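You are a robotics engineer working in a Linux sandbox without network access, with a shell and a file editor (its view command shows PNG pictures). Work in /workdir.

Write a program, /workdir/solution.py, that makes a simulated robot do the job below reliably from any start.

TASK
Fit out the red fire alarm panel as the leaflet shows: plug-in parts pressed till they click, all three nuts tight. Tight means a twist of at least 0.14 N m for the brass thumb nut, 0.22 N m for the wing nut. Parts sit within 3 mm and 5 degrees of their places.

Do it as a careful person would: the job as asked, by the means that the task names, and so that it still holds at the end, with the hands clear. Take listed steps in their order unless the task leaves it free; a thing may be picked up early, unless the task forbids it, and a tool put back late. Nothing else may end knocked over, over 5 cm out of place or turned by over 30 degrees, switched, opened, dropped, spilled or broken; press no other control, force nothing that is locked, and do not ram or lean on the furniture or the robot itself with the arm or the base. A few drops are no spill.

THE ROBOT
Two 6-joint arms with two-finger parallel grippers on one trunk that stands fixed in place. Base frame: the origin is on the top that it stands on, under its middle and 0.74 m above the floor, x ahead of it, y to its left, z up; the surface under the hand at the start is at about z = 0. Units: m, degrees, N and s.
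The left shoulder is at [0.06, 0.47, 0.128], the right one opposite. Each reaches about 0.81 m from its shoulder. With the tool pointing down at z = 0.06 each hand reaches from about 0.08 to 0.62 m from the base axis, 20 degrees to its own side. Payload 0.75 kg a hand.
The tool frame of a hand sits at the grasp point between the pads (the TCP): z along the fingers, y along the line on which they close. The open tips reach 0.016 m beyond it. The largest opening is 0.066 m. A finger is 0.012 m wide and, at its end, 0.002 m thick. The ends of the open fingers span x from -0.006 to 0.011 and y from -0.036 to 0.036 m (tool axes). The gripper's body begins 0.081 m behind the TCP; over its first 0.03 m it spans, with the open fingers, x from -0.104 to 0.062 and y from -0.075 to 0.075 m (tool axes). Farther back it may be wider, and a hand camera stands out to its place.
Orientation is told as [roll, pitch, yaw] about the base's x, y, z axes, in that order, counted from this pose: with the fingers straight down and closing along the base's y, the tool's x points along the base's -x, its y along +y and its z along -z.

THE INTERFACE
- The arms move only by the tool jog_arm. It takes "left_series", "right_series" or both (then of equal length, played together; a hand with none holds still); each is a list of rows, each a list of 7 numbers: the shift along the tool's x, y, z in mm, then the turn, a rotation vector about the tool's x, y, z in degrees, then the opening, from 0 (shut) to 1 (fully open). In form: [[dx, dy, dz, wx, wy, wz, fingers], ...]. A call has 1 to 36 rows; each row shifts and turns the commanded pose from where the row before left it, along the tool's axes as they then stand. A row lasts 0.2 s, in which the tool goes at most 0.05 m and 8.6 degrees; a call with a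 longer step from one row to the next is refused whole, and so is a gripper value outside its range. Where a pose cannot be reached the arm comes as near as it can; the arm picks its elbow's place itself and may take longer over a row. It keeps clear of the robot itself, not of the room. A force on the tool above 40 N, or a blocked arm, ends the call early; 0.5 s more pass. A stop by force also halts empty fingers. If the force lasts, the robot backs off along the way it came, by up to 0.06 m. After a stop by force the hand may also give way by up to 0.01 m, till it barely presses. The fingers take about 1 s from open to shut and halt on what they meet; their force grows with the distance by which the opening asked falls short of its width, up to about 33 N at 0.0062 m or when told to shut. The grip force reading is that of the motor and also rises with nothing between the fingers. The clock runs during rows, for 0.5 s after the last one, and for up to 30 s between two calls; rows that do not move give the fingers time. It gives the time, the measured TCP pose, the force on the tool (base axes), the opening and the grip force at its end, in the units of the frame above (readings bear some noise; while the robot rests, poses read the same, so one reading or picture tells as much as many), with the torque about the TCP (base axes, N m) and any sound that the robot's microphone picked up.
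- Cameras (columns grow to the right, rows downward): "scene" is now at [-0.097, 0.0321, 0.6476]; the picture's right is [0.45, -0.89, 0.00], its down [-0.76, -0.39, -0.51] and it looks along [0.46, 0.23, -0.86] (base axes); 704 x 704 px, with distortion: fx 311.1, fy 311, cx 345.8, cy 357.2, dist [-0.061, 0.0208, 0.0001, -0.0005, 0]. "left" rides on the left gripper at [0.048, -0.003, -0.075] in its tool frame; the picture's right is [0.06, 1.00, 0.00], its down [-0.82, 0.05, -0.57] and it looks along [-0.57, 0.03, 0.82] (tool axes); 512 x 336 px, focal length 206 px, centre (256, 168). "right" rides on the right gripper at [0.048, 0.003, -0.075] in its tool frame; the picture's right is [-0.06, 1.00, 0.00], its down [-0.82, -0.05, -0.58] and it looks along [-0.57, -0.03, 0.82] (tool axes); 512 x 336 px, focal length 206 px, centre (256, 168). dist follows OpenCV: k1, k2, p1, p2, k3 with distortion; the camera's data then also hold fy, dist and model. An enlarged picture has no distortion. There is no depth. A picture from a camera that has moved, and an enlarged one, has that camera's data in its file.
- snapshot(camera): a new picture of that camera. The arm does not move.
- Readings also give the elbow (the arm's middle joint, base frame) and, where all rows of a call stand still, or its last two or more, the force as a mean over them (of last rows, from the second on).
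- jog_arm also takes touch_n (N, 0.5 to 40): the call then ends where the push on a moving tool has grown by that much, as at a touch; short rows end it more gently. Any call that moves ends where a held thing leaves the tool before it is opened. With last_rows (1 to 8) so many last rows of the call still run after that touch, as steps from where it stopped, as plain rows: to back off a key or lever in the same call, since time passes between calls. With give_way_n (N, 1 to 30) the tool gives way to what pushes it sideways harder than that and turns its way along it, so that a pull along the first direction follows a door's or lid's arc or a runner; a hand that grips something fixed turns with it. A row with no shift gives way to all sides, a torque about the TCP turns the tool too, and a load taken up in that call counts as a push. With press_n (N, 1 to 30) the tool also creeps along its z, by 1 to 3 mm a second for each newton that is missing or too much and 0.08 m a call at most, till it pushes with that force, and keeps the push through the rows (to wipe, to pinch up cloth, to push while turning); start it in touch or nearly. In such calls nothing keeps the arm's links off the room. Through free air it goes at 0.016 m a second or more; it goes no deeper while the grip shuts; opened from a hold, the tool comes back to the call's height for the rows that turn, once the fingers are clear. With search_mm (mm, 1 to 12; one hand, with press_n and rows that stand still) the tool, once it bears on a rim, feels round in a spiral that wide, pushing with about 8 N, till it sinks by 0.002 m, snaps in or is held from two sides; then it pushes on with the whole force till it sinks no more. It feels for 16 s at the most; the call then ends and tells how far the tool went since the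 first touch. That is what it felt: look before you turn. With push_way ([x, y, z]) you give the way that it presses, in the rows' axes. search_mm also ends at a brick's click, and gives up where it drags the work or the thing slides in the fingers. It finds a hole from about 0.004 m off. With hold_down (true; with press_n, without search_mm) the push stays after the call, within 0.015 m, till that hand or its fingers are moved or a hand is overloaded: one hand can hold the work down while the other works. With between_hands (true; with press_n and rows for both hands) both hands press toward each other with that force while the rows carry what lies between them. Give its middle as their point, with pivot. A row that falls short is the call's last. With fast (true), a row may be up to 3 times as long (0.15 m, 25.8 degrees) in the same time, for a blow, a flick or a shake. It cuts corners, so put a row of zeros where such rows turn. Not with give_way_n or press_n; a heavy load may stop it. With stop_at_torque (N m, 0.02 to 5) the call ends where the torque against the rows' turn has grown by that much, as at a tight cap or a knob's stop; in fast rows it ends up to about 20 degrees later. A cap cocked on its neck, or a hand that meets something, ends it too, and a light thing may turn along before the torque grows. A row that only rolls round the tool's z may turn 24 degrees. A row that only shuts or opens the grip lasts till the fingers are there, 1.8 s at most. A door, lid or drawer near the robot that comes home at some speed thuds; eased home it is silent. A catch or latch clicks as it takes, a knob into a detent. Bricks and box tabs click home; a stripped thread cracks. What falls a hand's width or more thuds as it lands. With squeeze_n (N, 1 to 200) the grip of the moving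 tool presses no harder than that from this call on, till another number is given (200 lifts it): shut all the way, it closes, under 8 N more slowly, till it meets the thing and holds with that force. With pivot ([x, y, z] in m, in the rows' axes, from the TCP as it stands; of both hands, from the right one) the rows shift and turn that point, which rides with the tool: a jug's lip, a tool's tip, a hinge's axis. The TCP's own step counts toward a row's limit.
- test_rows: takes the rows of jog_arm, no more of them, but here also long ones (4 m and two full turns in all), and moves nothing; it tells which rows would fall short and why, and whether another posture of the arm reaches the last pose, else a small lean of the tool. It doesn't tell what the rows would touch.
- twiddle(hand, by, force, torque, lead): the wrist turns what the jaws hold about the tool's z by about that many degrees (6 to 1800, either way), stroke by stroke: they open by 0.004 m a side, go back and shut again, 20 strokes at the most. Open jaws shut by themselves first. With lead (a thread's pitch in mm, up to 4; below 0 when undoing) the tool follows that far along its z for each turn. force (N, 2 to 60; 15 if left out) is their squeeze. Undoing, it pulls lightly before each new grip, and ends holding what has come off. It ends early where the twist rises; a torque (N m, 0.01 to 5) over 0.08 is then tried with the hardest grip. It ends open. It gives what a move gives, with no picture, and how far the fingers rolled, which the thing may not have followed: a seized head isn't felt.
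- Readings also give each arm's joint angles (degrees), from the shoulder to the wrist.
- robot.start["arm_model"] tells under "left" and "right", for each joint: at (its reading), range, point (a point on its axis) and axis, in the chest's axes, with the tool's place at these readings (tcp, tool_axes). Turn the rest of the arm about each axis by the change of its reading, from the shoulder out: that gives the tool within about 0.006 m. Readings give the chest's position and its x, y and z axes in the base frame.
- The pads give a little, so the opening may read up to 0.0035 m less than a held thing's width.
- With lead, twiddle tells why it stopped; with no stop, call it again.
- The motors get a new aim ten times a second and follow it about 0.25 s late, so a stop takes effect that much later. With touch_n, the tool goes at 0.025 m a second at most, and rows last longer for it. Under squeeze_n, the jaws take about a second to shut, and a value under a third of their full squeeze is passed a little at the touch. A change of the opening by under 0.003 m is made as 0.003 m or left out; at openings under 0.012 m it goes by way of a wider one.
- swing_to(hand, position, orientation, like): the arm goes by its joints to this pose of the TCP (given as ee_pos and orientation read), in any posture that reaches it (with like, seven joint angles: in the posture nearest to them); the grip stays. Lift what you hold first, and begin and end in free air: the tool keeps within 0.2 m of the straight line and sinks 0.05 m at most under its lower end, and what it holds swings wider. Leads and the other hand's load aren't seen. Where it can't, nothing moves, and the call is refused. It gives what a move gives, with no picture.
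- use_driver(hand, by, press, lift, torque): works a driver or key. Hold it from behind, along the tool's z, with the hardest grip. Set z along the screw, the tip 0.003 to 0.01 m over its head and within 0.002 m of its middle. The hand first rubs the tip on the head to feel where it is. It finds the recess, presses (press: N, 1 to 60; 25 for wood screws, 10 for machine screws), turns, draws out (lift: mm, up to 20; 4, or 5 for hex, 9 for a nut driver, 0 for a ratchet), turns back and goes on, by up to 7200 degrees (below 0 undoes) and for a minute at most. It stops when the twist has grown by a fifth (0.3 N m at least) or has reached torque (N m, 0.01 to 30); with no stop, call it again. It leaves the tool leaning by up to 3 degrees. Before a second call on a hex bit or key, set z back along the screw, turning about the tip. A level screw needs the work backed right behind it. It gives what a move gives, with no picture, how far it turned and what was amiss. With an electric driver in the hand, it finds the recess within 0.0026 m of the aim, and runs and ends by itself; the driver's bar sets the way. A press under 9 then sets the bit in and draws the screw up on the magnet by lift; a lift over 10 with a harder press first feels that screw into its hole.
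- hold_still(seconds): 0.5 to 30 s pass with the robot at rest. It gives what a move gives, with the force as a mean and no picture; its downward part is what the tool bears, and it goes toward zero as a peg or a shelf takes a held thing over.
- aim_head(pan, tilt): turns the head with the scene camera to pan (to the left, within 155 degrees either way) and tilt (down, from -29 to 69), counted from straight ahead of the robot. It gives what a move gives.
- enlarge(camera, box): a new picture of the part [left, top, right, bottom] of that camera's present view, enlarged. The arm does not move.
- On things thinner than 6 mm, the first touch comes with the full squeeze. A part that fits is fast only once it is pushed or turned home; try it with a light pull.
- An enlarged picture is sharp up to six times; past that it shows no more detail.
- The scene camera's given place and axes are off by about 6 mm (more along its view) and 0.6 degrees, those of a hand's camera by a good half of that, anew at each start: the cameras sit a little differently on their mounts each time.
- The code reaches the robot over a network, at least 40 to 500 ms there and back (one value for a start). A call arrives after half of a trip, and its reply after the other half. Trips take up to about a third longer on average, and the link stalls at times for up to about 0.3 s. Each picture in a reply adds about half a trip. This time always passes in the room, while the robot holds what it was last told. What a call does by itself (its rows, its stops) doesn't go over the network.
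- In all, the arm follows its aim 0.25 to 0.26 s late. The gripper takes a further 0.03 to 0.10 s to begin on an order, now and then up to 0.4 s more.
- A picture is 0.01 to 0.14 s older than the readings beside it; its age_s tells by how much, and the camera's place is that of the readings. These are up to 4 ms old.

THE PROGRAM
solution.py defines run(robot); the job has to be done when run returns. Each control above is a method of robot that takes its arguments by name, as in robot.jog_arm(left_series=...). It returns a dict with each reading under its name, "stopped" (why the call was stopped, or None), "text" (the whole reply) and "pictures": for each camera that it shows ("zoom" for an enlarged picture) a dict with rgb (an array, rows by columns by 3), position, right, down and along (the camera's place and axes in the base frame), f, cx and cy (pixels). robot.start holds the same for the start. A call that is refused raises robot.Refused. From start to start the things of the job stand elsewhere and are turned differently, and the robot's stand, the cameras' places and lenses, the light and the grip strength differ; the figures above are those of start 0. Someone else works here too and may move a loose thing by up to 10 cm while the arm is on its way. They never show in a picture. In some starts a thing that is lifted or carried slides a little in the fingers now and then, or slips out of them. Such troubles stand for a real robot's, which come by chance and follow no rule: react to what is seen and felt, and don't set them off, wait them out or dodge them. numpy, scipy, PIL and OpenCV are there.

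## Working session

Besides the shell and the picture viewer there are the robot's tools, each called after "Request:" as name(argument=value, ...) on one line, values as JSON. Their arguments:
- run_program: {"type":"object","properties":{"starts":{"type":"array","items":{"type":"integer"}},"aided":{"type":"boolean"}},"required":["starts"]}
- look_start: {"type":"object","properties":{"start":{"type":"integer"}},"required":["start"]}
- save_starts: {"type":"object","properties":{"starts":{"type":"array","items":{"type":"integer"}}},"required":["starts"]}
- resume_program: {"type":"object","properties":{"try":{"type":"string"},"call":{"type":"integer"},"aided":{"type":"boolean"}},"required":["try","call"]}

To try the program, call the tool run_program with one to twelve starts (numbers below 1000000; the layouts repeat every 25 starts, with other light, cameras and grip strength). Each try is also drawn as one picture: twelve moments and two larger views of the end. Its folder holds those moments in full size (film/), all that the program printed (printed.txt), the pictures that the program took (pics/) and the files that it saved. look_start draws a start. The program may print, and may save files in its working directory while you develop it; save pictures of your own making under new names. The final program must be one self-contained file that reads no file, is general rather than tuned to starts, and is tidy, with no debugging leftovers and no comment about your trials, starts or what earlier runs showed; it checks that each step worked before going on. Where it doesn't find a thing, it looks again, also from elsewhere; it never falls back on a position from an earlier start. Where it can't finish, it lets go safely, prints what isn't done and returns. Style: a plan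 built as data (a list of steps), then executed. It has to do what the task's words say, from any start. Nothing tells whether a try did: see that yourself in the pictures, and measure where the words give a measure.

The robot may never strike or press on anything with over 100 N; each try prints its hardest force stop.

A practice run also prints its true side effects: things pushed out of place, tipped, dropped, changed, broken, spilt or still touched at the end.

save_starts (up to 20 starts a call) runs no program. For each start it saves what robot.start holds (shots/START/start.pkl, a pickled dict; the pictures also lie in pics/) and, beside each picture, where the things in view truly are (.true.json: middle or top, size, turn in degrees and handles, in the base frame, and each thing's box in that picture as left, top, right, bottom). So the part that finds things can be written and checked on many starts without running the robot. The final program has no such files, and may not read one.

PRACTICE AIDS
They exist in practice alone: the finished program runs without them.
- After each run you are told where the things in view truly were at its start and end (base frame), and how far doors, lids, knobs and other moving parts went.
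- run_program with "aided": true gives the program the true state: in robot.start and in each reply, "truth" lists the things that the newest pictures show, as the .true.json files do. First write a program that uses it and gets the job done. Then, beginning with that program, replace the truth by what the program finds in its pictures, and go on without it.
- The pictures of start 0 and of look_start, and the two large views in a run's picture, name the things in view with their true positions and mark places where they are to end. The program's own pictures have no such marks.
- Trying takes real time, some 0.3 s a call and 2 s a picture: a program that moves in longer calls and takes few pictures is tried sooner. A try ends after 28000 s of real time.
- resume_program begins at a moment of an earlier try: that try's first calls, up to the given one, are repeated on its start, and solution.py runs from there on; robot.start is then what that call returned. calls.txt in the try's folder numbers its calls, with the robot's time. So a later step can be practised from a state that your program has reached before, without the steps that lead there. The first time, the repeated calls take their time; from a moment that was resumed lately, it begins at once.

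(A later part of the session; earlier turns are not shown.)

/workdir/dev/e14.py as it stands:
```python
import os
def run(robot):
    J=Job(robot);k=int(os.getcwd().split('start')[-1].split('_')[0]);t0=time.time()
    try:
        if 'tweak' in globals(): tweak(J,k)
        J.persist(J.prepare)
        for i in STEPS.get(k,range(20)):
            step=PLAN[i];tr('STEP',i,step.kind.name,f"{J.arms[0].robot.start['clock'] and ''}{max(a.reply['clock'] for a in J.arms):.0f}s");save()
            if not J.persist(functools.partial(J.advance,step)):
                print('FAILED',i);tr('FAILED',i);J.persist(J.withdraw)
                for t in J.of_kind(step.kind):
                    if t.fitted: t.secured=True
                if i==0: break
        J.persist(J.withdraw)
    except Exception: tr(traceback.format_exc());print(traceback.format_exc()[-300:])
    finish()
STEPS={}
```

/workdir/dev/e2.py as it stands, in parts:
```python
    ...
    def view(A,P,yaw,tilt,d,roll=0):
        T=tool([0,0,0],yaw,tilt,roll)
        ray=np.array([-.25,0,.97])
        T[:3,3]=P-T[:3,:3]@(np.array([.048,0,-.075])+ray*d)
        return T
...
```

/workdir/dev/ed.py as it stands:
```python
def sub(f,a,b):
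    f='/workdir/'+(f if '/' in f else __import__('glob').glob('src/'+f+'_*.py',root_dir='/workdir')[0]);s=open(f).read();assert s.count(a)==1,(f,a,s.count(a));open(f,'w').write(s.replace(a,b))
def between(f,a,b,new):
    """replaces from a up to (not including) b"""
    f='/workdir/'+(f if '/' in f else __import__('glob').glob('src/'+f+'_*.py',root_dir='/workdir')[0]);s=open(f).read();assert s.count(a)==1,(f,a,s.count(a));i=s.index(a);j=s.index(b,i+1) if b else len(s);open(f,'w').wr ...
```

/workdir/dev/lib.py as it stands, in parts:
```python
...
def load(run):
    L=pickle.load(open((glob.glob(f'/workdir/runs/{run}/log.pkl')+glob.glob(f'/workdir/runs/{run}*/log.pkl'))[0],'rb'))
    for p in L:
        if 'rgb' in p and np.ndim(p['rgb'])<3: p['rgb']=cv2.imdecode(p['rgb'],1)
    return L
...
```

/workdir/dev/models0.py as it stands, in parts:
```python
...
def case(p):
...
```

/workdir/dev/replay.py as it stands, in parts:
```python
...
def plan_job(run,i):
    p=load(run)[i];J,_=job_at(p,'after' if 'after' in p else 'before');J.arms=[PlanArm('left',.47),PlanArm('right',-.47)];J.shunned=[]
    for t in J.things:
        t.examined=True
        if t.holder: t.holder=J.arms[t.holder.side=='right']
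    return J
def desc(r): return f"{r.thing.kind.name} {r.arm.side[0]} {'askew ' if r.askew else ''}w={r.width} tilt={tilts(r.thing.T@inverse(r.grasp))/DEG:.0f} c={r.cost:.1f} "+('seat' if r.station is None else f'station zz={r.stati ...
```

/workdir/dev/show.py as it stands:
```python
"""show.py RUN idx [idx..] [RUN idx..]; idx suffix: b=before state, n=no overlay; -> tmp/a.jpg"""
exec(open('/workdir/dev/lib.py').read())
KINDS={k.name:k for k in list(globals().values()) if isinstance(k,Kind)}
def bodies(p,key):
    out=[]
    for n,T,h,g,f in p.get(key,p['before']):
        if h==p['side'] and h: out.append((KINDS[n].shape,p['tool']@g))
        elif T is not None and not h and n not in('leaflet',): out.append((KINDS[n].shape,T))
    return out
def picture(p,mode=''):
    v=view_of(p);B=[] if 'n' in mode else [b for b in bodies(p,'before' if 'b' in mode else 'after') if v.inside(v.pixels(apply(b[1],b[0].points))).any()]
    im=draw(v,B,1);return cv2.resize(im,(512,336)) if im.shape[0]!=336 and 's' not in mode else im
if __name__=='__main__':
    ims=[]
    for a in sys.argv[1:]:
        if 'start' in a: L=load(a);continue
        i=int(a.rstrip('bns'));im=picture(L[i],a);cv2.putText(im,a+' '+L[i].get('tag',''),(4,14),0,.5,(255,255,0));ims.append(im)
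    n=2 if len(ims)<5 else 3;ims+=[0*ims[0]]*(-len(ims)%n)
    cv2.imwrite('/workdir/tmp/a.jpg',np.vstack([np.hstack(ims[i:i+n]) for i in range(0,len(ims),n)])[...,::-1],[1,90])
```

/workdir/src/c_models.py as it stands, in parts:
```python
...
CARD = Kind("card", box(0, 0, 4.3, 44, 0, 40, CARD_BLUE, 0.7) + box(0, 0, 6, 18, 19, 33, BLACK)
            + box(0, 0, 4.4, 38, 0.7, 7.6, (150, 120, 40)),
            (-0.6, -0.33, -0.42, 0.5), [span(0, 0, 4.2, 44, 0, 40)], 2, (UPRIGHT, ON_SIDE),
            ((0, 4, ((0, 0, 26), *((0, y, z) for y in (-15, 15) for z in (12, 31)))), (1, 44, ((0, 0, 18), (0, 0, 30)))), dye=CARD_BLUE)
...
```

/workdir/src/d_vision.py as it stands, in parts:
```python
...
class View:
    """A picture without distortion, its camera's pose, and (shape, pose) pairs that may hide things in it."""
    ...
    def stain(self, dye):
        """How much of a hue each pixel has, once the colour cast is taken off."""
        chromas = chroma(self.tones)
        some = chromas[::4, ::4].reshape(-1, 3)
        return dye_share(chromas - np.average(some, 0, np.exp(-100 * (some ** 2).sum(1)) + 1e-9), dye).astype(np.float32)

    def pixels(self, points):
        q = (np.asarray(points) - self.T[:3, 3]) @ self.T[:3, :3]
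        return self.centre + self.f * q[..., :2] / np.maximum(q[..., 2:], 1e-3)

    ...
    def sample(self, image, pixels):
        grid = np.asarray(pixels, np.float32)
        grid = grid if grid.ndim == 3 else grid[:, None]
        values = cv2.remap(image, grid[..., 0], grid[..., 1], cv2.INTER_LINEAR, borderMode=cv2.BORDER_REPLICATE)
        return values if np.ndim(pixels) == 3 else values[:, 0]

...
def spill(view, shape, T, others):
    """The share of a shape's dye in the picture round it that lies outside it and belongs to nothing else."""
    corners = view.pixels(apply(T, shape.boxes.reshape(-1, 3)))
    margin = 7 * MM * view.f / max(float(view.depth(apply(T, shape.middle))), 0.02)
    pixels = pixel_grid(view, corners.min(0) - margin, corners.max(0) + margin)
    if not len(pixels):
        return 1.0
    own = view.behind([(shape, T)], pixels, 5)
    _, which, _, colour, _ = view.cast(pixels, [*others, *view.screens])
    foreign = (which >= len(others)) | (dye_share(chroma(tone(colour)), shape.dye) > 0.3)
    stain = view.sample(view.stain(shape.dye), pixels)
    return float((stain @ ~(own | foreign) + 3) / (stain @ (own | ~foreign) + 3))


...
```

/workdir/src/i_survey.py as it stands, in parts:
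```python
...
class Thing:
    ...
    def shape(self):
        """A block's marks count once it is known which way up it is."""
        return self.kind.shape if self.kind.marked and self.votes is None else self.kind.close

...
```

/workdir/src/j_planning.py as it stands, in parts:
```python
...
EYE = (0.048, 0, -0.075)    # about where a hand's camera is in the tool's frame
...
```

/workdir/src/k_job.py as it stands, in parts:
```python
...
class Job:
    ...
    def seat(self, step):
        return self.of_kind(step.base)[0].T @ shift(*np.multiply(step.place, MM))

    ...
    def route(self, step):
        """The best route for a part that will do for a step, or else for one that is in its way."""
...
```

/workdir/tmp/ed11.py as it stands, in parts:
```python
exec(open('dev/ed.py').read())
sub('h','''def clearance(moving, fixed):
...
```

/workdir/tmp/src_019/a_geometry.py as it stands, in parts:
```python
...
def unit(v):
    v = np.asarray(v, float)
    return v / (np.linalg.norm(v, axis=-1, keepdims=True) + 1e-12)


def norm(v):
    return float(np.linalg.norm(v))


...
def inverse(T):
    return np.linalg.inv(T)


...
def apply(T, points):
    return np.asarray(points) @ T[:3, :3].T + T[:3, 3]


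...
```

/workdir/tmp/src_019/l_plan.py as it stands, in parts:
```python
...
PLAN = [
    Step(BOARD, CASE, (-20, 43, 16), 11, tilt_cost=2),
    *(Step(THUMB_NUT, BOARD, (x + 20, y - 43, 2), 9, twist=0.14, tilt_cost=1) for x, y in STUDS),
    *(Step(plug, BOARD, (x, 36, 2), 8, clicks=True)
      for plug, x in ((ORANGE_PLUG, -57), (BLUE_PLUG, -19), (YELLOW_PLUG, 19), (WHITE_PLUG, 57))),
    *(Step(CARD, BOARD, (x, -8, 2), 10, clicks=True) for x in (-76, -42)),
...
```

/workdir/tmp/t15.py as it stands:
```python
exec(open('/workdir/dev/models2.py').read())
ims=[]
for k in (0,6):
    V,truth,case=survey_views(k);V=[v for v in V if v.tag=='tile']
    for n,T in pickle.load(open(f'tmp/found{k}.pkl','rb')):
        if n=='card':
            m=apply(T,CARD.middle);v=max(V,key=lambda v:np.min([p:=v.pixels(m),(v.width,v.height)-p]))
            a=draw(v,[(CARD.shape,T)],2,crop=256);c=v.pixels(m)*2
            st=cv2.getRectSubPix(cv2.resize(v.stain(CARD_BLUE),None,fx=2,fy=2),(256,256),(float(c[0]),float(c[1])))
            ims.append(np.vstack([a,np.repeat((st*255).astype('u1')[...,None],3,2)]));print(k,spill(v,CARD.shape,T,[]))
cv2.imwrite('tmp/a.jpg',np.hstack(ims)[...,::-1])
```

View /workdir/tmp/a.jpg

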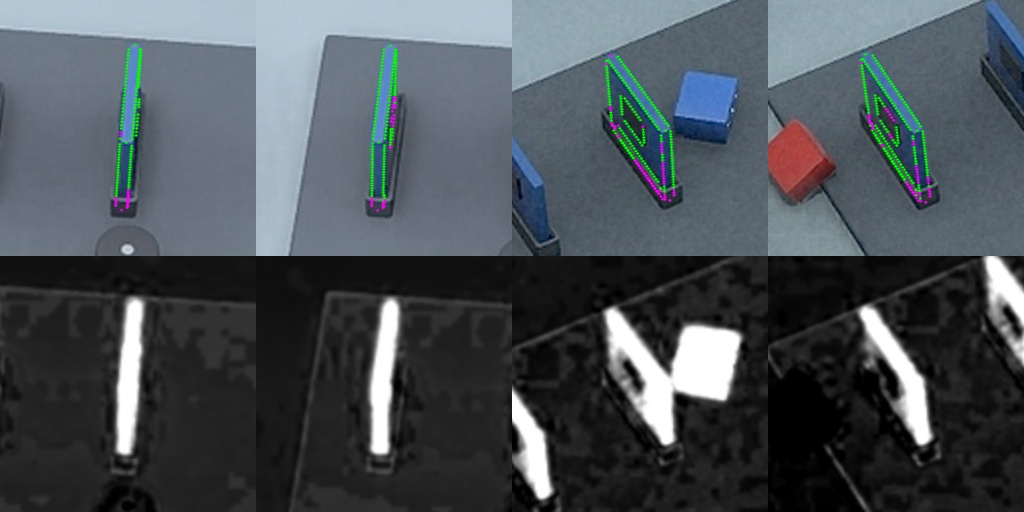

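```bash
cd /workdir && cat tmp/dye4.py | head -40; python3 tmp/dye4.py 2>&1 | tail -25; python3 - <<'E'
exec(open('dev/ed.py').read())
sub('d','''    stain = view.sample(view.stain(shape.dye), pixels)
''','''    stain = np.maximum(view.sample(view.stain(shape.dye), pixels) - 0.25, 0)
''')
E
python3 tmp/dye4.py 2>&1 | tail -25; python3 tmp/t15.py
```

```text
exec(open('/workdir/tmp/dye2.py').read().split("if __name__=='__main__':\n    R")[0])
if 'few' in sys.argv: CARD.shape=CARD.close=Shape(CARD.shape.solids,1.5);CARD.shape.dye=CARD_BLUE
if 'old' in sys.argv: CARD.shape=CARD.close=Shape(CARD.shape.solids,1.5)
R=pickle.load(open('tmp/cardref.pkl','rb'));rng=np.random.default_rng(1);t0=time.time()
seqs=[list(g) for k,g in itertools.groupby([j for j in range(len(D))],lambda j:(D[j]['run'],D[j]['what'])) if k[1]=='held']
rows=[];show=[]
for s in seqs:
    s=[j for j in s[:3] if j in R and R[j][1]-R[j][2]>.25]
    if len(s)<2: continue
    ps=[dec(D[j]) for j in s]
    if abs(unit(apply(R[s[0]][0],CARD.middle)-ps[0]['T'][:3,3])@R[s[0]][0][:3,0])<.3: continue
    # prior from the pick: upright, standing on the mat 40 mm lower
    g0=inverse(ps[0]['tool'])@R[s[0]][0];est=[];sc=[]
    for rep in range(8):
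        n=np.r_[rng.normal(0,1.2),0,rng.normal(0,1),0,rng.normal(0,1.5),0]/U;g=gp=nudged(g0,n,apply(g0,(0,0,.03)))
        for k,p in enumerate(ps):
            J,A,v,t=setup(p)
            if k==1 and rep>5: g=gp=inverse(A.tool)@shift(z=6*MM)@A.tool@g
            t.grasp,t.gripped=g,gp;J.sight_held(A,t,v);g=t.grasp
            est.append(((inverse(g0)@g)[:3,3]*1000,rep,k,A.tool@g));sc.append(max(f.score for f in FITS))
    E=np.array([e[0] for e in est]);m=np.median(E,0);d=E-m
    rows+=[[*x,e[1],c] for x,e,c in zip(d,est,sc)]
    w=np.abs(d[:,0]).argmax();show.append((abs(d[w,0]),s[est[w][2]],est[w][3],ps[est[w][2]]['tool']@g0@shift(*m/1000),m))
    if 'v' in sys.argv: print(D[s[0]]['run'],D[s[0]]['i'],'tilt',int(tilts(ps[0]['tool'])/DEG),m.round(1),np.abs(d).max(0).round(1),round(np.mean(sc),2))
r=np.array(rows);a=np.abs(r);print(len(r),'x>1,2,3',[int((a[:,0]>k).sum()) for k in(1,2,3)],'z>2,4',[int((a[:,2]>k).sum()) for k in(2,4)],'med',np.median(a,0).round(2),'offset rms',np.sqrt(np.mean([s[4]**2 for s in show],0)).round(2),round(time.time()-t0))
if 'v' in sys.argv:
  ims=[]
  for e,j,X,Y,m in sorted(show,key=lambda s:-s[0])[:12]:
    v=view_of(dec(D[j]));im=draw(v,[(CARD.shape,X)],1)[80:256,86:426].copy();cv2.putText(im,f"{D[j]['run']} {D[j]['i']} {e:.1f}",(4,14),0,.45,(255,255,0));ims.append(im)
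  out(ims,4)
408 x>1,2,3 [11, 0, 0] z>2,4 [17, 5] med [0.04 0.03 0.16 3.5  0.64] offset rms [0.42 0.07 0.85] 40
408 x>1,2,3 [11, 0, 0] z>2,4 [17, 5] med [0.04 0.03 0.16 3.5  0.64] offset rms [0.42 0.07 0.85] 48
0 0.007939999923110008
0 0.005726603791117668
6 0.24240358173847198
6 0.006919215898960829
```

```bash
cd /workdir && cat > tmp/t16.py <<'E'
exec(open('/workdir/dev/replay.py').read())
for k in range(12):
    run=f'019_start{k}';L=pickle.load(open(f'runs/{run}/log.pkl','rb'))
    i=next(i for i,p in enumerate(L) if p.get('tag')=='examined' and any(s[0]=='card' and s[1] is not None and norm(View(dict(p,rgb=np.zeros((336,512,3))),p['T']).pixels(apply(s[1],CARD.middle))-(256,168))<50 for s in p['after']))
    J=plan_job(run,i);s=f'{k} case {J.case.T[:2,3].round(2)} '
    for st in (7,8):
        r=J.route(PLAN[st]);T=r.thing.T@inverse(r.grasp);s+=desc(r)+f' eye {abs(unit(apply(inverse(r.grasp),EYE)-CARD.middle)[0]):.2f} | ';r.thing.fitted=True;r.thing.T=J.seat(PLAN[st])
    print(s)
E
python3 tmp/t16.py
```

```text
0 case [0.34 0.29] card l w=44 tilt=0 c=0.9 seat eye 0.41 | card l w=44 tilt=16 c=1.6 seat eye 0.61 | 
1 case [0.35 0.03] card r w=44 tilt=44 c=7.7 seat eye 0.91 | card r w=44 tilt=30 c=5.0 seat eye 0.78 | 
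2 case [0.34 0.19] card l w=44 tilt=15 c=1.5 seat eye 0.61 | card l w=44 tilt=30 c=3.8 seat eye 0.78 | 
3 case [0.35 0.13] card l w=44 tilt=31 c=7.1 seat eye 0.78 | card r w=44 tilt=0 c=9.6 station zz=1.0 eye 0.41 | 
4 case [ 0.34 -0.01] card r w=44 tilt=30 c=4.2 seat eye 0.78 | card r w=44 tilt=30 c=3.8 seat eye 0.78 | 
5 case [ 0.34 -0.  ] card r w=44 tilt=30 c=4.4 seat eye 0.78 | card r w=44 tilt=30 c=3.8 seat eye 0.78 | 
6 case [ 0.35 -0.01] card r w=44 tilt=30 c=4.2 seat eye 0.78 | card r w=44 tilt=30 c=3.8 seat eye 0.78 | 
7 case [0.34 0.29] card l w=44 tilt=0 c=1.2 seat eye 0.41 | card l w=44 tilt=15 c=2.0 seat eye 0.61 | 
8 case [0.2 0.2] card l w=44 tilt=20 c=3.4 seat eye 0.61 | card l w=44 tilt=30 c=7.5 seat eye 0.78 | 
9 case [0.33 0.29] card l w=44 tilt=0 c=0.9 seat eye 0.41 | card l w=44 tilt=17 c=1.7 seat eye 0.61 | 
10 case [ 0.34 -0.01] card r w=44 tilt=30 c=4.1 seat eye 0.78 | card r w=44 tilt=15 c=3.7 seat eye 0.61 | 
11 case [0.34 0.03] card r w=44 tilt=45 c=7.8 seat eye 0.91 | card r w=44 tilt=30 c=4.9 seat eye 0.78 | 
```

```bash
cd /workdir && cat > dev/x20.py <<'E'

MOST_MISHAPS=6
STEPS={k:[0,7,8,16,17,18,19] for k in (6,7,8,11)}
STEPS.update({1:[0,7,8],3:[0,7,8]})
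STEPS.update({k:[16,17,18,19] for k in (0,5,9)})
E
cat src/*.py dev/trace.py dev/e14.py dev/x20.py > solution.py && python3 -c "import solution"
```

```text
(no output)
```

Request:
run_program(starts=[0,1,3,5,6,7,8,9,11])

```text
start 0: the program ran to its end; ended at 844 s after 465 calls; force stops 0; side effects: none; picture: runs/020_start0/film.png
truly, at the start (base frame, m): red panel case middle [0.341, 0.292, 0.042], turned -89.0 degrees; main circuit board middle [0.233, 0.691, 0.028], turned -173.0 degrees; standby battery middle [0.483, 0.623, 0.031], turned -10.0 degrees; standby battery middle [0.517, 0.556, 0.031], turned -175.0 degrees; power supply middle [0.405, 0.517, 0.023], turned 86.0 degrees; yellow battery strap middle [0.492, 0.301, 0.006], turned -94.0 degrees; orange terminal plug middle [0.37, -0.095, 0.013], turned 48.0 degrees; blue terminal plug middle [0.502, 0.175, 0.007], turned 25.0 degrees; yellow terminal plug middle [0.136, 0.18, 0.007], turned -18.0 degrees; white terminal plug middle [0.211, 0.02, 0.013], turned -11.0 degrees; blue zone card middle [0.42, 0.063, 0.026], turned -90.0 degrees; blue zone card middle [0.42, 0.011, 0.026], turned -90.0 degrees; grey relay middle [0.275, 0.037, 0.014], turned 6.0 degrees; grey relay middle [0.419, -0.055, 0.014], turned -125.0 degrees; red fuse carrier middle [0.335, 0.099, 0.009], turned -27.0 degrees; red fuse carrier middle [0.347, -0.166, 0.005], turned -9.0 degrees
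truly, at the end (base frame, m): red panel case middle [0.341, 0.292, 0.042], turned -89.0 degrees; standby battery middle [0.277, 0.378, 0.037], turned -89.0 degrees; standby battery middle [0.28, 0.267, 0.037], turned 91.0 degrees; power supply middle [0.405, 0.517, 0.023], turned 86.0 degrees; yellow battery strap middle [0.278, 0.323, 0.065], turned 91.0 degrees; orange terminal plug middle [0.37, -0.095, 0.013], turned 48.0 degrees; blue terminal plug middle [0.502, 0.175, 0.007], turned 25.0 degrees; yellow terminal plug middle [0.136, 0.18, 0.007], turned -18.0 degrees; white terminal plug middle [0.211, 0.02, 0.013], turned -11.0 degrees; blue zone card middle [0.42, 0.063, 0.026], turned -90.0 degrees; blue zone card middle [0.42, 0.011, 0.026], turned -90.0 degrees; grey relay middle [0.275, 0.037, 0.014], turned 6.0 degrees; grey relay middle [0.419, -0.055, 0.014], turned -125.0 degrees; red fuse carrier middle [0.335, 0.099, 0.009], turned -27.0 degrees; red fuse carrier middle [0.347, -0.166, 0.005], turned -9.0 degrees; round buzzer middle [0.37, 0.008, 0.014], turned 47.0 degrees
Mishap: the fingers did not get round the wing nut.
Mishap: the wing nut is not in the fingers.
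cpu 49 s, 297 MB

start 1: the program ran to its end; ended at 329 s after 228 calls; force stops 0; side effects: none; picture: runs/020_start1/film.png
truly, at the start (base frame, m): red panel case middle [0.35, 0.03, 0.042], turned -90.0 degrees; main circuit board middle [0.175, 0.295, 0.024], turned -7.0 degrees; standby battery middle [0.421, 0.315, 0.031], turned 150.0 degrees; standby battery middle [0.437, 0.43, 0.031], turned 62.0 degrees; power supply middle [0.614, 0.333, 0.023], turned 4.0 degrees; yellow battery strap middle [0.204, -0.071, 0.006], turned -94.0 degrees; orange terminal plug middle [0.488, -0.323, 0.01], turned 1.0 degrees; blue terminal plug middle [0.122, 0.052, 0.007], turned 51.0 degrees; yellow terminal plug middle [0.13, -0.12, 0.007], turned -16.0 degrees; white terminal plug middle [0.465, -0.267, 0.013], turned -43.0 degrees; blue zone card middle [0.42, -0.187, 0.026], turned -90.0 degrees; blue zone card middle [0.42, -0.239, 0.026], turned -90.0 degrees; grey relay middle [0.148, -0.049, 0.008], turned 99.0 degrees; grey relay middle [0.184, -0.395, 0.008], turned -97.0 degrees; red fuse carrier middle [0.532, -0.233, 0.005], turned -18.0 degrees; red fuse carrier middle [0.467, -0.214, 0.011], turned -117.0 degrees
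truly, at the end (base frame, m): red panel case middle [0.35, 0.03, 0.042], turned -90.0 degrees; main circuit board middle [0.393, 0.051, 0.03], turned -90.0 degrees; standby battery middle [0.421, 0.315, 0.031], turned 150.0 degrees; standby battery middle [0.437, 0.43, 0.031], turned 62.0 degrees; power supply middle [0.614, 0.333, 0.023], turned 4.0 degrees; yellow battery strap middle [0.204, -0.071, 0.006], turned -94.0 degrees; orange terminal plug middle [0.487, -0.324, 0.01], turned 3.0 degrees; blue terminal plug middle [0.122, 0.052, 0.007], turned 51.0 degrees; yellow terminal plug middle [0.13, -0.12, 0.007], turned -16.0 degrees; white terminal plug middle [0.464, -0.269, 0.013], turned -43.0 degrees; blue zone card middle [0.385, 0.093, 0.038], turned -91.0 degrees; blue zone card middle [0.385, 0.127, 0.038], turned -90.0 degrees; grey relay middle [0.148, -0.049, 0.008], turned 99.0 degrees; grey relay middle [0.184, -0.395, 0.008], turned -97.0 degrees; red fuse carrier middle [0.532, -0.233, 0.005], turned -18.0 degrees; red fuse carrier middle [0.467, -0.215, 0.011], turned -117.0 degrees
Mishap: the circuit board is not where it was.
Mishap: the circuit board is not where it was.
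cpu 39 s, 283 MB

start 3: the program ran to its end; ended at 355 s after 222 calls; force stops 0; side effects: none; picture: runs/020_start3/film.png
truly, at the start (base frame, m): red panel case middle [0.35, 0.13, 0.042], turned -90.0 degrees; main circuit board middle [0.296, 0.536, 0.028], turned 74.0 degrees; standby battery middle [0.577, 0.454, 0.031], turned -15.0 degrees; standby battery middle [0.443, 0.61, 0.031], turned 15.0 degrees; power supply middle [0.114, 0.315, 0.023], turned -152.0 degrees; yellow battery strap middle [0.505, 0.13, 0.006], turned -90.0 degrees; orange terminal plug middle [0.49, -0.26, 0.008], turned 79.0 degrees; blue terminal plug middle [0.148, -0.118, 0.007], turned 155.0 degrees; yellow terminal plug middle [0.195, -0.34, 0.007], turned 170.0 degrees; white terminal plug middle [0.354, -0.174, 0.013], turned -177.0 degrees; blue zone card middle [0.42, -0.087, 0.026], turned -90.0 degrees; blue zone card middle [0.42, -0.139, 0.026], turned -90.0 degrees; grey relay middle [0.346, -0.143, 0.014], turned 168.0 degrees; grey relay middle [0.155, -0.001, 0.008], turned -3.0 degrees; red fuse carrier middle [0.218, -0.062, 0.011], turned -155.0 degrees; red fuse carrier middle [0.305, -0.139, 0.011], turned 91.0 degrees
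truly, at the end (base frame, m): red panel case middle [0.35, 0.13, 0.042], turned -90.0 degrees; main circuit board middle [0.394, 0.15, 0.03], turned -90.0 degrees; power supply middle [0.114, 0.315, 0.023], turned -152.0 degrees; yellow battery strap middle [0.505, 0.13, 0.006], turned -90.0 degrees; orange terminal plug middle [0.49, -0.26, 0.008], turned 79.0 degrees; blue terminal plug middle [0.148, -0.118, 0.007], turned 155.0 degrees; yellow terminal plug middle [0.195, -0.34, 0.007], turned 170.0 degrees; white terminal plug middle [0.354, -0.174, 0.013], turned -177.0 degrees; blue zone card middle [0.386, 0.226, 0.038], turned 90.0 degrees; blue zone card middle [0.386, 0.191, 0.038], turned -90.0 degrees; grey relay middle [0.346, -0.143, 0.014], turned 173.0 degrees; grey relay middle [0.155, -0.001, 0.008], turned -3.0 degrees; red fuse carrier middle [0.218, -0.062, 0.011], turned -155.0 degrees; red fuse carrier middle [0.305, -0.139, 0.011], turned 91.0 degrees; round buzzer middle [0.18, 0.142, 0.008], turned -152.0 degrees; wing nut middle [0.213, 0.007, 0.008], turned -97.0 degrees
cpu 39 s, 290 MB

start 5: the program ran to its end; ended at 843 s after 549 calls; force stops 0; side effects: none; picture: runs/020_start5/film.png
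truly, at the start (base frame, m): red panel case middle [0.343, -0.008, 0.042], turned -90.0 degrees; main circuit board middle [0.158, 0.296, 0.024], turned -11.0 degrees; standby battery middle [0.501, 0.345, 0.031], turned 179.0 degrees; standby battery middle [0.49, 0.183, 0.031], turned -88.0 degrees; power supply middle [0.382, 0.336, 0.023], turned 170.0 degrees; yellow battery strap middle [0.501, -0.068, 0.006], turned -90.0 degrees; orange terminal plug middle [0.287, -0.251, 0.013], turned -75.0 degrees; blue terminal plug middle [0.462, -0.24, 0.013], turned 81.0 degrees; yellow terminal plug middle [0.148, -0.079, 0.007], turned -89.0 degrees; white terminal plug middle [0.321, -0.48, 0.007], turned -123.0 degrees; blue zone card middle [0.42, -0.237, 0.026], turned -90.0 degrees; blue zone card middle [0.42, -0.289, 0.026], turned -90.0 degrees; grey relay middle [0.105, -0.087, 0.008], turned -19.0 degrees; grey relay middle [0.213, -0.34, 0.014], turned 177.0 degrees; red fuse carrier middle [0.533, -0.301, 0.005], turned 154.0 degrees; red fuse carrier middle [0.165, -0.324, 0.005], turned -43.0 degrees
truly, at the end (base frame, m): red panel case middle [0.344, -0.008, 0.042], turned -90.0 degrees; main circuit board middle [0.158, 0.296, 0.024], turned -11.0 degrees; standby battery middle [0.281, 0.078, 0.037], turned 90.0 degrees; standby battery middle [0.282, -0.031, 0.037], turned -90.0 degrees; power supply middle [0.382, 0.336, 0.023], turned 170.0 degrees; yellow battery strap middle [0.461, -0.089, 0.017], turned -90.0 degrees; orange terminal plug middle [0.287, -0.251, 0.013], turned -75.0 degrees; blue terminal plug middle [0.462, -0.24, 0.013], turned 80.0 degrees; yellow terminal plug middle [0.148, -0.079, 0.007], turned -89.0 degrees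; white terminal plug middle [0.321, -0.48, 0.007], turned -123.0 degrees; blue zone card middle [0.42, -0.237, 0.026], turned -90.0 degrees; blue zone card middle [0.42, -0.289, 0.026], turned -90.0 degrees; grey relay middle [0.105, -0.087, 0.008], turned -19.0 degrees; grey relay middle [0.213, -0.34, 0.014], turned 177.0 degrees; red fuse carrier middle [0.533, -0.301, 0.005], turned 154.0 degrees; red fuse carrier middle [0.165, -0.324, 0.005], turned -43.0 degrees
Mishap: the right arm was stopped: stopped in row 4 (right hand): the held thing left the tool; the commanded pose is now the measured one.
Mishap: the fingers did not get round the strap.
Mishap: the fingers did not get round the strap.
Mishap: the fingers missed the strap.
Mishap: the fingers did not get round the strap.
Mishap: the strap is not where it was.
FAILED 18
cpu 79 s, 276 MB

start 6: the program ran to its end; ended at 679 s after 524 calls; force stops 0; side effects: none; picture: runs/020_start6/film.png
truly, at the start (base frame, m): red panel case middle [0.35, -0.02, 0.042], turned -90.0 degrees; main circuit board middle [0.223, 0.291, 0.029], turned -118.0 degrees; standby battery middle [0.405, 0.402, 0.031], turned -25.0 degrees; standby battery middle [0.583, 0.345, 0.031], turned 25.0 degrees; power supply middle [0.391, 0.223, 0.023], turned 102.0 degrees; yellow battery strap middle [0.548, 0.249, 0.006], turned 173.0 degrees; orange terminal plug middle [0.421, -0.388, 0.013], turned 114.0 degrees; blue terminal plug middle [0.428, -0.321, 0.013], turned -41.0 degrees; yellow terminal plug middle [0.136, -0.312, 0.007], turned 44.0 degrees; white terminal plug middle [0.641, -0.395, 0.007], turned 158.0 degrees; blue zone card middle [0.42, -0.237, 0.026], turned -90.0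 degrees; blue zone card middle [0.42, -0.289, 0.026], turned -90.0 degrees; grey relay middle [0.182, 0.053, 0.008], turned 57.0 degrees; grey relay middle [0.467, -0.473, 0.008], turned -135.0 degrees; red fuse carrier middle [0.437, -0.203, 0.009], turned -177.0 degrees; red fuse carrier middle [0.175, -0.098, 0.005], turned 110.0 degrees
truly, at the end (base frame, m): red panel case middle [0.35, -0.02, 0.042], turned -90.0 degrees; main circuit board middle [0.393, 0.001, 0.03], turned -90.0 degrees; standby battery middle [0.288, 0.067, 0.037], turned -90.0 degrees; standby battery middle [0.288, -0.044, 0.037], turned -90.0 degrees; power supply middle [0.391, 0.223, 0.023], turned 102.0 degrees; yellow battery strap middle [0.288, 0.012, 0.065], turned 90.0 degrees; orange terminal plug middle [0.421, -0.388, 0.013], turned 114.0 degrees; blue terminal plug middle [0.427, -0.321, 0.013], turned -41.0 degrees; yellow terminal plug middle [0.136, -0.312, 0.007], turned 44.0 degrees; white terminal plug middle [0.641, -0.395, 0.007], turned 158.0 degrees; blue zone card middle [0.386, 0.077, 0.038], turned -90.0 degrees; blue zone card middle [0.386, 0.043, 0.038], turned -90.0 degrees; grey relay middle [0.182, 0.053, 0.008], turned 57.0 degrees; grey relay middle [0.467, -0.473, 0.008], turned -135.0 degrees; red fuse carrier middle [0.437, -0.203, 0.009], turned -178.0 degrees; red fuse carrier middle [0.175, -0.098, 0.005], turned 110.0 degrees
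Mishap: the fingers missed the wing nut.
cpu 45 s, 280 MB

start 7: the program ran to its end; ended at 651 s after 463 calls; force stops 0; side effects: none; picture: runs/020_start7/film.png
truly, at the start (base frame, m): red panel case middle [0.34, 0.285, 0.042], turned -94.0 degrees; main circuit board middle [0.188, 0.654, 0.029], turned 55.0 degrees; standby battery middle [0.436, 0.607, 0.031], turned -14.0 degrees; standby battery middle [0.466, 0.68, 0.031], turned 154.0 degrees; power supply middle [0.382, 0.528, 0.023], turned -74.0 degrees; yellow battery strap middle [0.501, 0.299, 0.006], turned -87.0 degrees; orange terminal plug middle [0.392, -0.122, 0.013], turned -59.0 degrees; blue terminal plug middle [0.366, 0.063, 0.013], turned -83.0 degrees; yellow terminal plug middle [0.501, 0.064, 0.007], turned 18.0 degrees; white terminal plug middle [0.347, -0.101, 0.013], turned 54.0 degrees; blue zone card middle [0.415, 0.044, 0.026], turned -90.0 degrees; blue zone card middle [0.415, -0.008, 0.026], turned -90.0 degrees; grey relay middle [0.456, 0.079, 0.012], turned 90.0 degrees; grey relay middle [0.142, 0.173, 0.008], turned -92.0 degrees; red fuse carrier middle [0.11, 0.088, 0.005], turned -12.0 degrees; red fuse carrier middle [0.125, 0.231, 0.005], turned -87.0 degrees
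truly, at the end (base frame, m): red panel case middle [0.34, 0.285, 0.042], turned -94.0 degrees; main circuit board middle [0.384, 0.301, 0.03], turned -94.0 degrees; standby battery middle [0.283, 0.376, 0.037], turned 86.0 degrees; standby battery middle [0.276, 0.266, 0.037], turned 86.0 degrees; yellow battery strap middle [0.279, 0.321, 0.065], turned -93.0 degrees; orange terminal plug middle [0.392, -0.122, 0.013], turned -58.0 degrees; blue terminal plug middle [0.365, 0.063, 0.013], turned -83.0 degrees; yellow terminal plug middle [0.501, 0.064, 0.007], turned 18.0 degrees; white terminal plug middle [0.346, -0.101, 0.013], turned 55.0 degrees; blue zone card middle [0.378, 0.344, 0.038], turned 86.0 degrees; grey relay middle [0.456, 0.08, 0.011], turned 90.0 degrees; grey relay middle [0.142, 0.173, 0.008], turned -92.0 degrees; red fuse carrier middle [0.11, 0.088, 0.005], turned -12.0 degrees; red fuse carrier middle [0.125, 0.231, 0.005], turned -87.0 degrees; round buzzer middle [0.159, 0.325, 0.008], turned 17.0 degrees; wing nut middle [0.28, 0.321, 0.08], turned -121.0 degrees
cpu 42 s, 284 MB

start 8: the program ran to its end; ended at 742 s after 528 calls; force stops 0; side effects: none; picture: runs/020_start8/film.png
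truly, at the start (base frame, m): red panel case middle [0.211, 0.194, 0.042], turned -85.0 degrees; main circuit board middle [0.384, 0.564, 0.014], turned 76.0 degrees; standby battery middle [0.398, 0.383, 0.031], turned 108.0 degrees; standby battery middle [0.579, 0.499, 0.031], turned 66.0 degrees; power supply middle [0.427, 0.203, 0.023], turned 7.0 degrees; yellow battery strap middle [0.497, 0.137, 0.006], turned -90.0 degrees; orange terminal plug middle [0.128, -0.041, 0.007], turned 124.0 degrees; blue terminal plug middle [0.459, 0.025, 0.007], turned -14.0 degrees; yellow terminal plug middle [0.417, -0.265, 0.007], turned 158.0 degrees; white terminal plug middle [0.119, -0.19, 0.007], turned -46.0 degrees; blue zone card middle [0.42, -0.037, 0.026], turned -90.0 degrees; blue zone card middle [0.42, -0.089, 0.026], turned -90.0 degrees; grey relay middle [0.522, -0.264, 0.008], turned -74.0 degrees; grey relay middle [0.265, 0.006, 0.011], turned 90.0 degrees; red fuse carrier middle [0.266, -0.105, 0.011], turned 82.0 degrees; red fuse carrier middle [0.168, 0.003, 0.005], turned -89.0 degrees
truly, at the end (base frame, m): red panel case middle [0.211, 0.194, 0.042], turned -85.0 degrees; main circuit board middle [0.253, 0.217, 0.03], turned -85.0 degrees; standby battery middle [0.141, 0.276, 0.037], turned -85.0 degrees; standby battery middle [0.151, 0.166, 0.037], turned -85.0 degrees; power supply middle [0.427, 0.203, 0.023], turned 7.0 degrees; yellow battery strap middle [0.147, 0.22, 0.065], turned -85.0 degrees; orange terminal plug middle [0.128, -0.041, 0.007], turned 124.0 degrees; blue terminal plug middle [0.459, 0.025, 0.007], turned -14.0 degrees; yellow terminal plug middle [0.417, -0.265, 0.007], turned 158.0 degrees; white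 terminal plug middle [0.119, -0.19, 0.007], turned -46.0 degrees; blue zone card middle [0.238, 0.292, 0.038], turned 95.0 degrees; blue zone card middle [0.241, 0.258, 0.038], turned 95.0 degrees; grey relay middle [0.522, -0.264, 0.008], turned -74.0 degrees; grey relay middle [0.264, 0.007, 0.011], turned 90.0 degrees; red fuse carrier middle [0.265, -0.104, 0.011], turned 83.0 degrees; red fuse carrier middle [0.168, 0.003, 0.005], turned -89.0 degrees
cpu 51 s, 282 MB

start 9: the program ran to its end; ended at 730 s after 467 calls; force stops 0; side effects: none; picture: runs/020_start9/film.png
truly, at the start (base frame, m): red panel case middle [0.336, 0.285, 0.042], turned -95.0 degrees; main circuit board middle [0.224, 0.711, 0.026], turned 53.0 degrees; standby battery middle [0.435, 0.687, 0.031], turned 85.0 degrees; standby battery middle [0.522, 0.589, 0.031], turned 103.0 degrees; power supply middle [0.449, 0.555, 0.023], turned -1.0 degrees; yellow battery strap middle [0.505, 0.28, 0.006], turned -90.0 degrees; orange terminal plug middle [0.449, -0.019, 0.013], turned -30.0 degrees; blue terminal plug middle [0.283, 0.053, 0.013], turned -152.0 degrees; yellow terminal plug middle [0.445, -0.162, 0.007], turned -111.0 degrees; white terminal plug middle [0.16, 0.065, 0.007], turned 78.0 degrees; blue zone card middle [0.42, 0.063, 0.026], turned -90.0 degrees; blue zone card middle [0.42, 0.011, 0.026], turned -90.0 degrees; grey relay middle [0.102, 0.321, 0.008], turned 51.0 degrees; grey relay middle [0.598, 0.034, 0.008], turned -102.0 degrees; red fuse carrier middle [0.402, -0.15, 0.005], turned 105.0 degrees; red fuse carrier middle [0.537, -0.01, 0.005], turned -6.0 degrees
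truly, at the end (base frame, m): red panel case middle [0.336, 0.285, 0.042], turned -95.0 degrees; standby battery middle [0.282, 0.378, 0.037], turned -95.0 degrees; standby battery middle [0.272, 0.268, 0.037], turned -95.0 degrees; yellow battery strap middle [0.277, 0.323, 0.065], turned 85.0 degrees; orange terminal plug middle [0.449, -0.019, 0.013], turned -30.0 degrees; blue terminal plug middle [0.283, 0.052, 0.013], turned -152.0 degrees; yellow terminal plug middle [0.445, -0.162, 0.007], turned -111.0 degrees; white terminal plug middle [0.16, 0.065, 0.007], turned 78.0 degrees; blue zone card middle [0.42, 0.063, 0.026], turned -90.0 degrees; blue zone card middle [0.42, 0.011, 0.026], turned -90.0 degrees; grey relay middle [0.102, 0.321, 0.008], turned 51.0 degrees; grey relay middle [0.598, 0.034, 0.008], turned -102.0 degrees; red fuse carrier middle [0.402, -0.15, 0.005], turned 105.0 degrees; red fuse carrier middle [0.537, -0.01, 0.005], turned -6.0 degrees; round buzzer middle [0.502, 0.158, 0.008], turned -136.0 degrees; wing nut middle [0.277, 0.323, 0.08], turned 59.0 degrees
Mishap: the fingers missed the wing nut.
Mishap: the wing nut is not where it was.
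cpu 58 s, 291 MB

start 11: the program ran to its end; ended at 745 s after 554 calls; force stops 0; side effects: none; picture: runs/020_start11/film.png
truly, at the start (base frame, m): red panel case middle [0.35, 0.03, 0.042], turned -90.0 degrees; main circuit board middle [0.253, 0.321, 0.029], turned 151.0 degrees; standby battery middle [0.522, 0.314, 0.031], turned -68.0 degrees; standby battery middle [0.423, 0.512, 0.031], turned 67.0 degrees; power supply middle [0.144, 0.057, 0.023], turned 173.0 degrees; yellow battery strap middle [0.499, -0.018, 0.006], turned -95.0 degrees; orange terminal plug middle [0.159, -0.212, 0.007], turned 33.0 degrees; blue terminal plug middle [0.562, -0.264, 0.007], turned 132.0 degrees; yellow terminal plug middle [0.32, -0.229, 0.013], turned -103.0 degrees; white terminal plug middle [0.465, -0.409, 0.007], turned 101.0 degrees; blue zone card middle [0.42, -0.187, 0.026], turned -90.0 degrees; blue zone card middle [0.42, -0.239, 0.026], turned -90.0 degrees; grey relay middle [0.459, -0.356, 0.014], turned 21.0 degrees; grey relay middle [0.142, -0.276, 0.008], turned 104.0 degrees; red fuse carrier middle [0.199, 0.008, 0.005], turned -21.0 degrees; red fuse carrier middle [0.139, -0.128, 0.005], turned -29.0 degrees
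truly, at the end (base frame, m): red panel case middle [0.35, 0.03, 0.042], turned -90.0 degrees; main circuit board middle [0.393, 0.05, 0.03], turned -90.0 degrees; standby battery middle [0.288, 0.117, 0.037], turned -90.0 degrees; standby battery middle [0.288, 0.007, 0.037], turned 90.0 degrees; power supply middle [0.144, 0.057, 0.023], turned 173.0 degrees; yellow battery strap middle [0.288, 0.062, 0.065], turned -90.0 degrees; orange terminal plug middle [0.159, -0.212, 0.007], turned 33.0 degrees; blue terminal plug middle [0.562, -0.264, 0.007], turned 132.0 degrees; yellow terminal plug middle [0.32, -0.229, 0.013], turned -103.0 degrees; white terminal plug middle [0.465, -0.409, 0.007], turned 101.0 degrees; blue zone card middle [0.385, 0.092, 0.038], turned -90.0 degrees; blue zone card middle [0.385, 0.126, 0.038], turned -90.0 degrees; grey relay middle [0.459, -0.356, 0.014], turned 23.0 degrees; grey relay middle [0.142, -0.276, 0.008], turned 104.0 degrees; red fuse carrier middle [0.199, 0.008, 0.005], turned -21.0 degrees; red fuse carrier middle [0.139, -0.128, 0.005], turned -29.0 degrees
Mishap: the fingers did not get round the strap.
cpu 65 s, 282 MB
```

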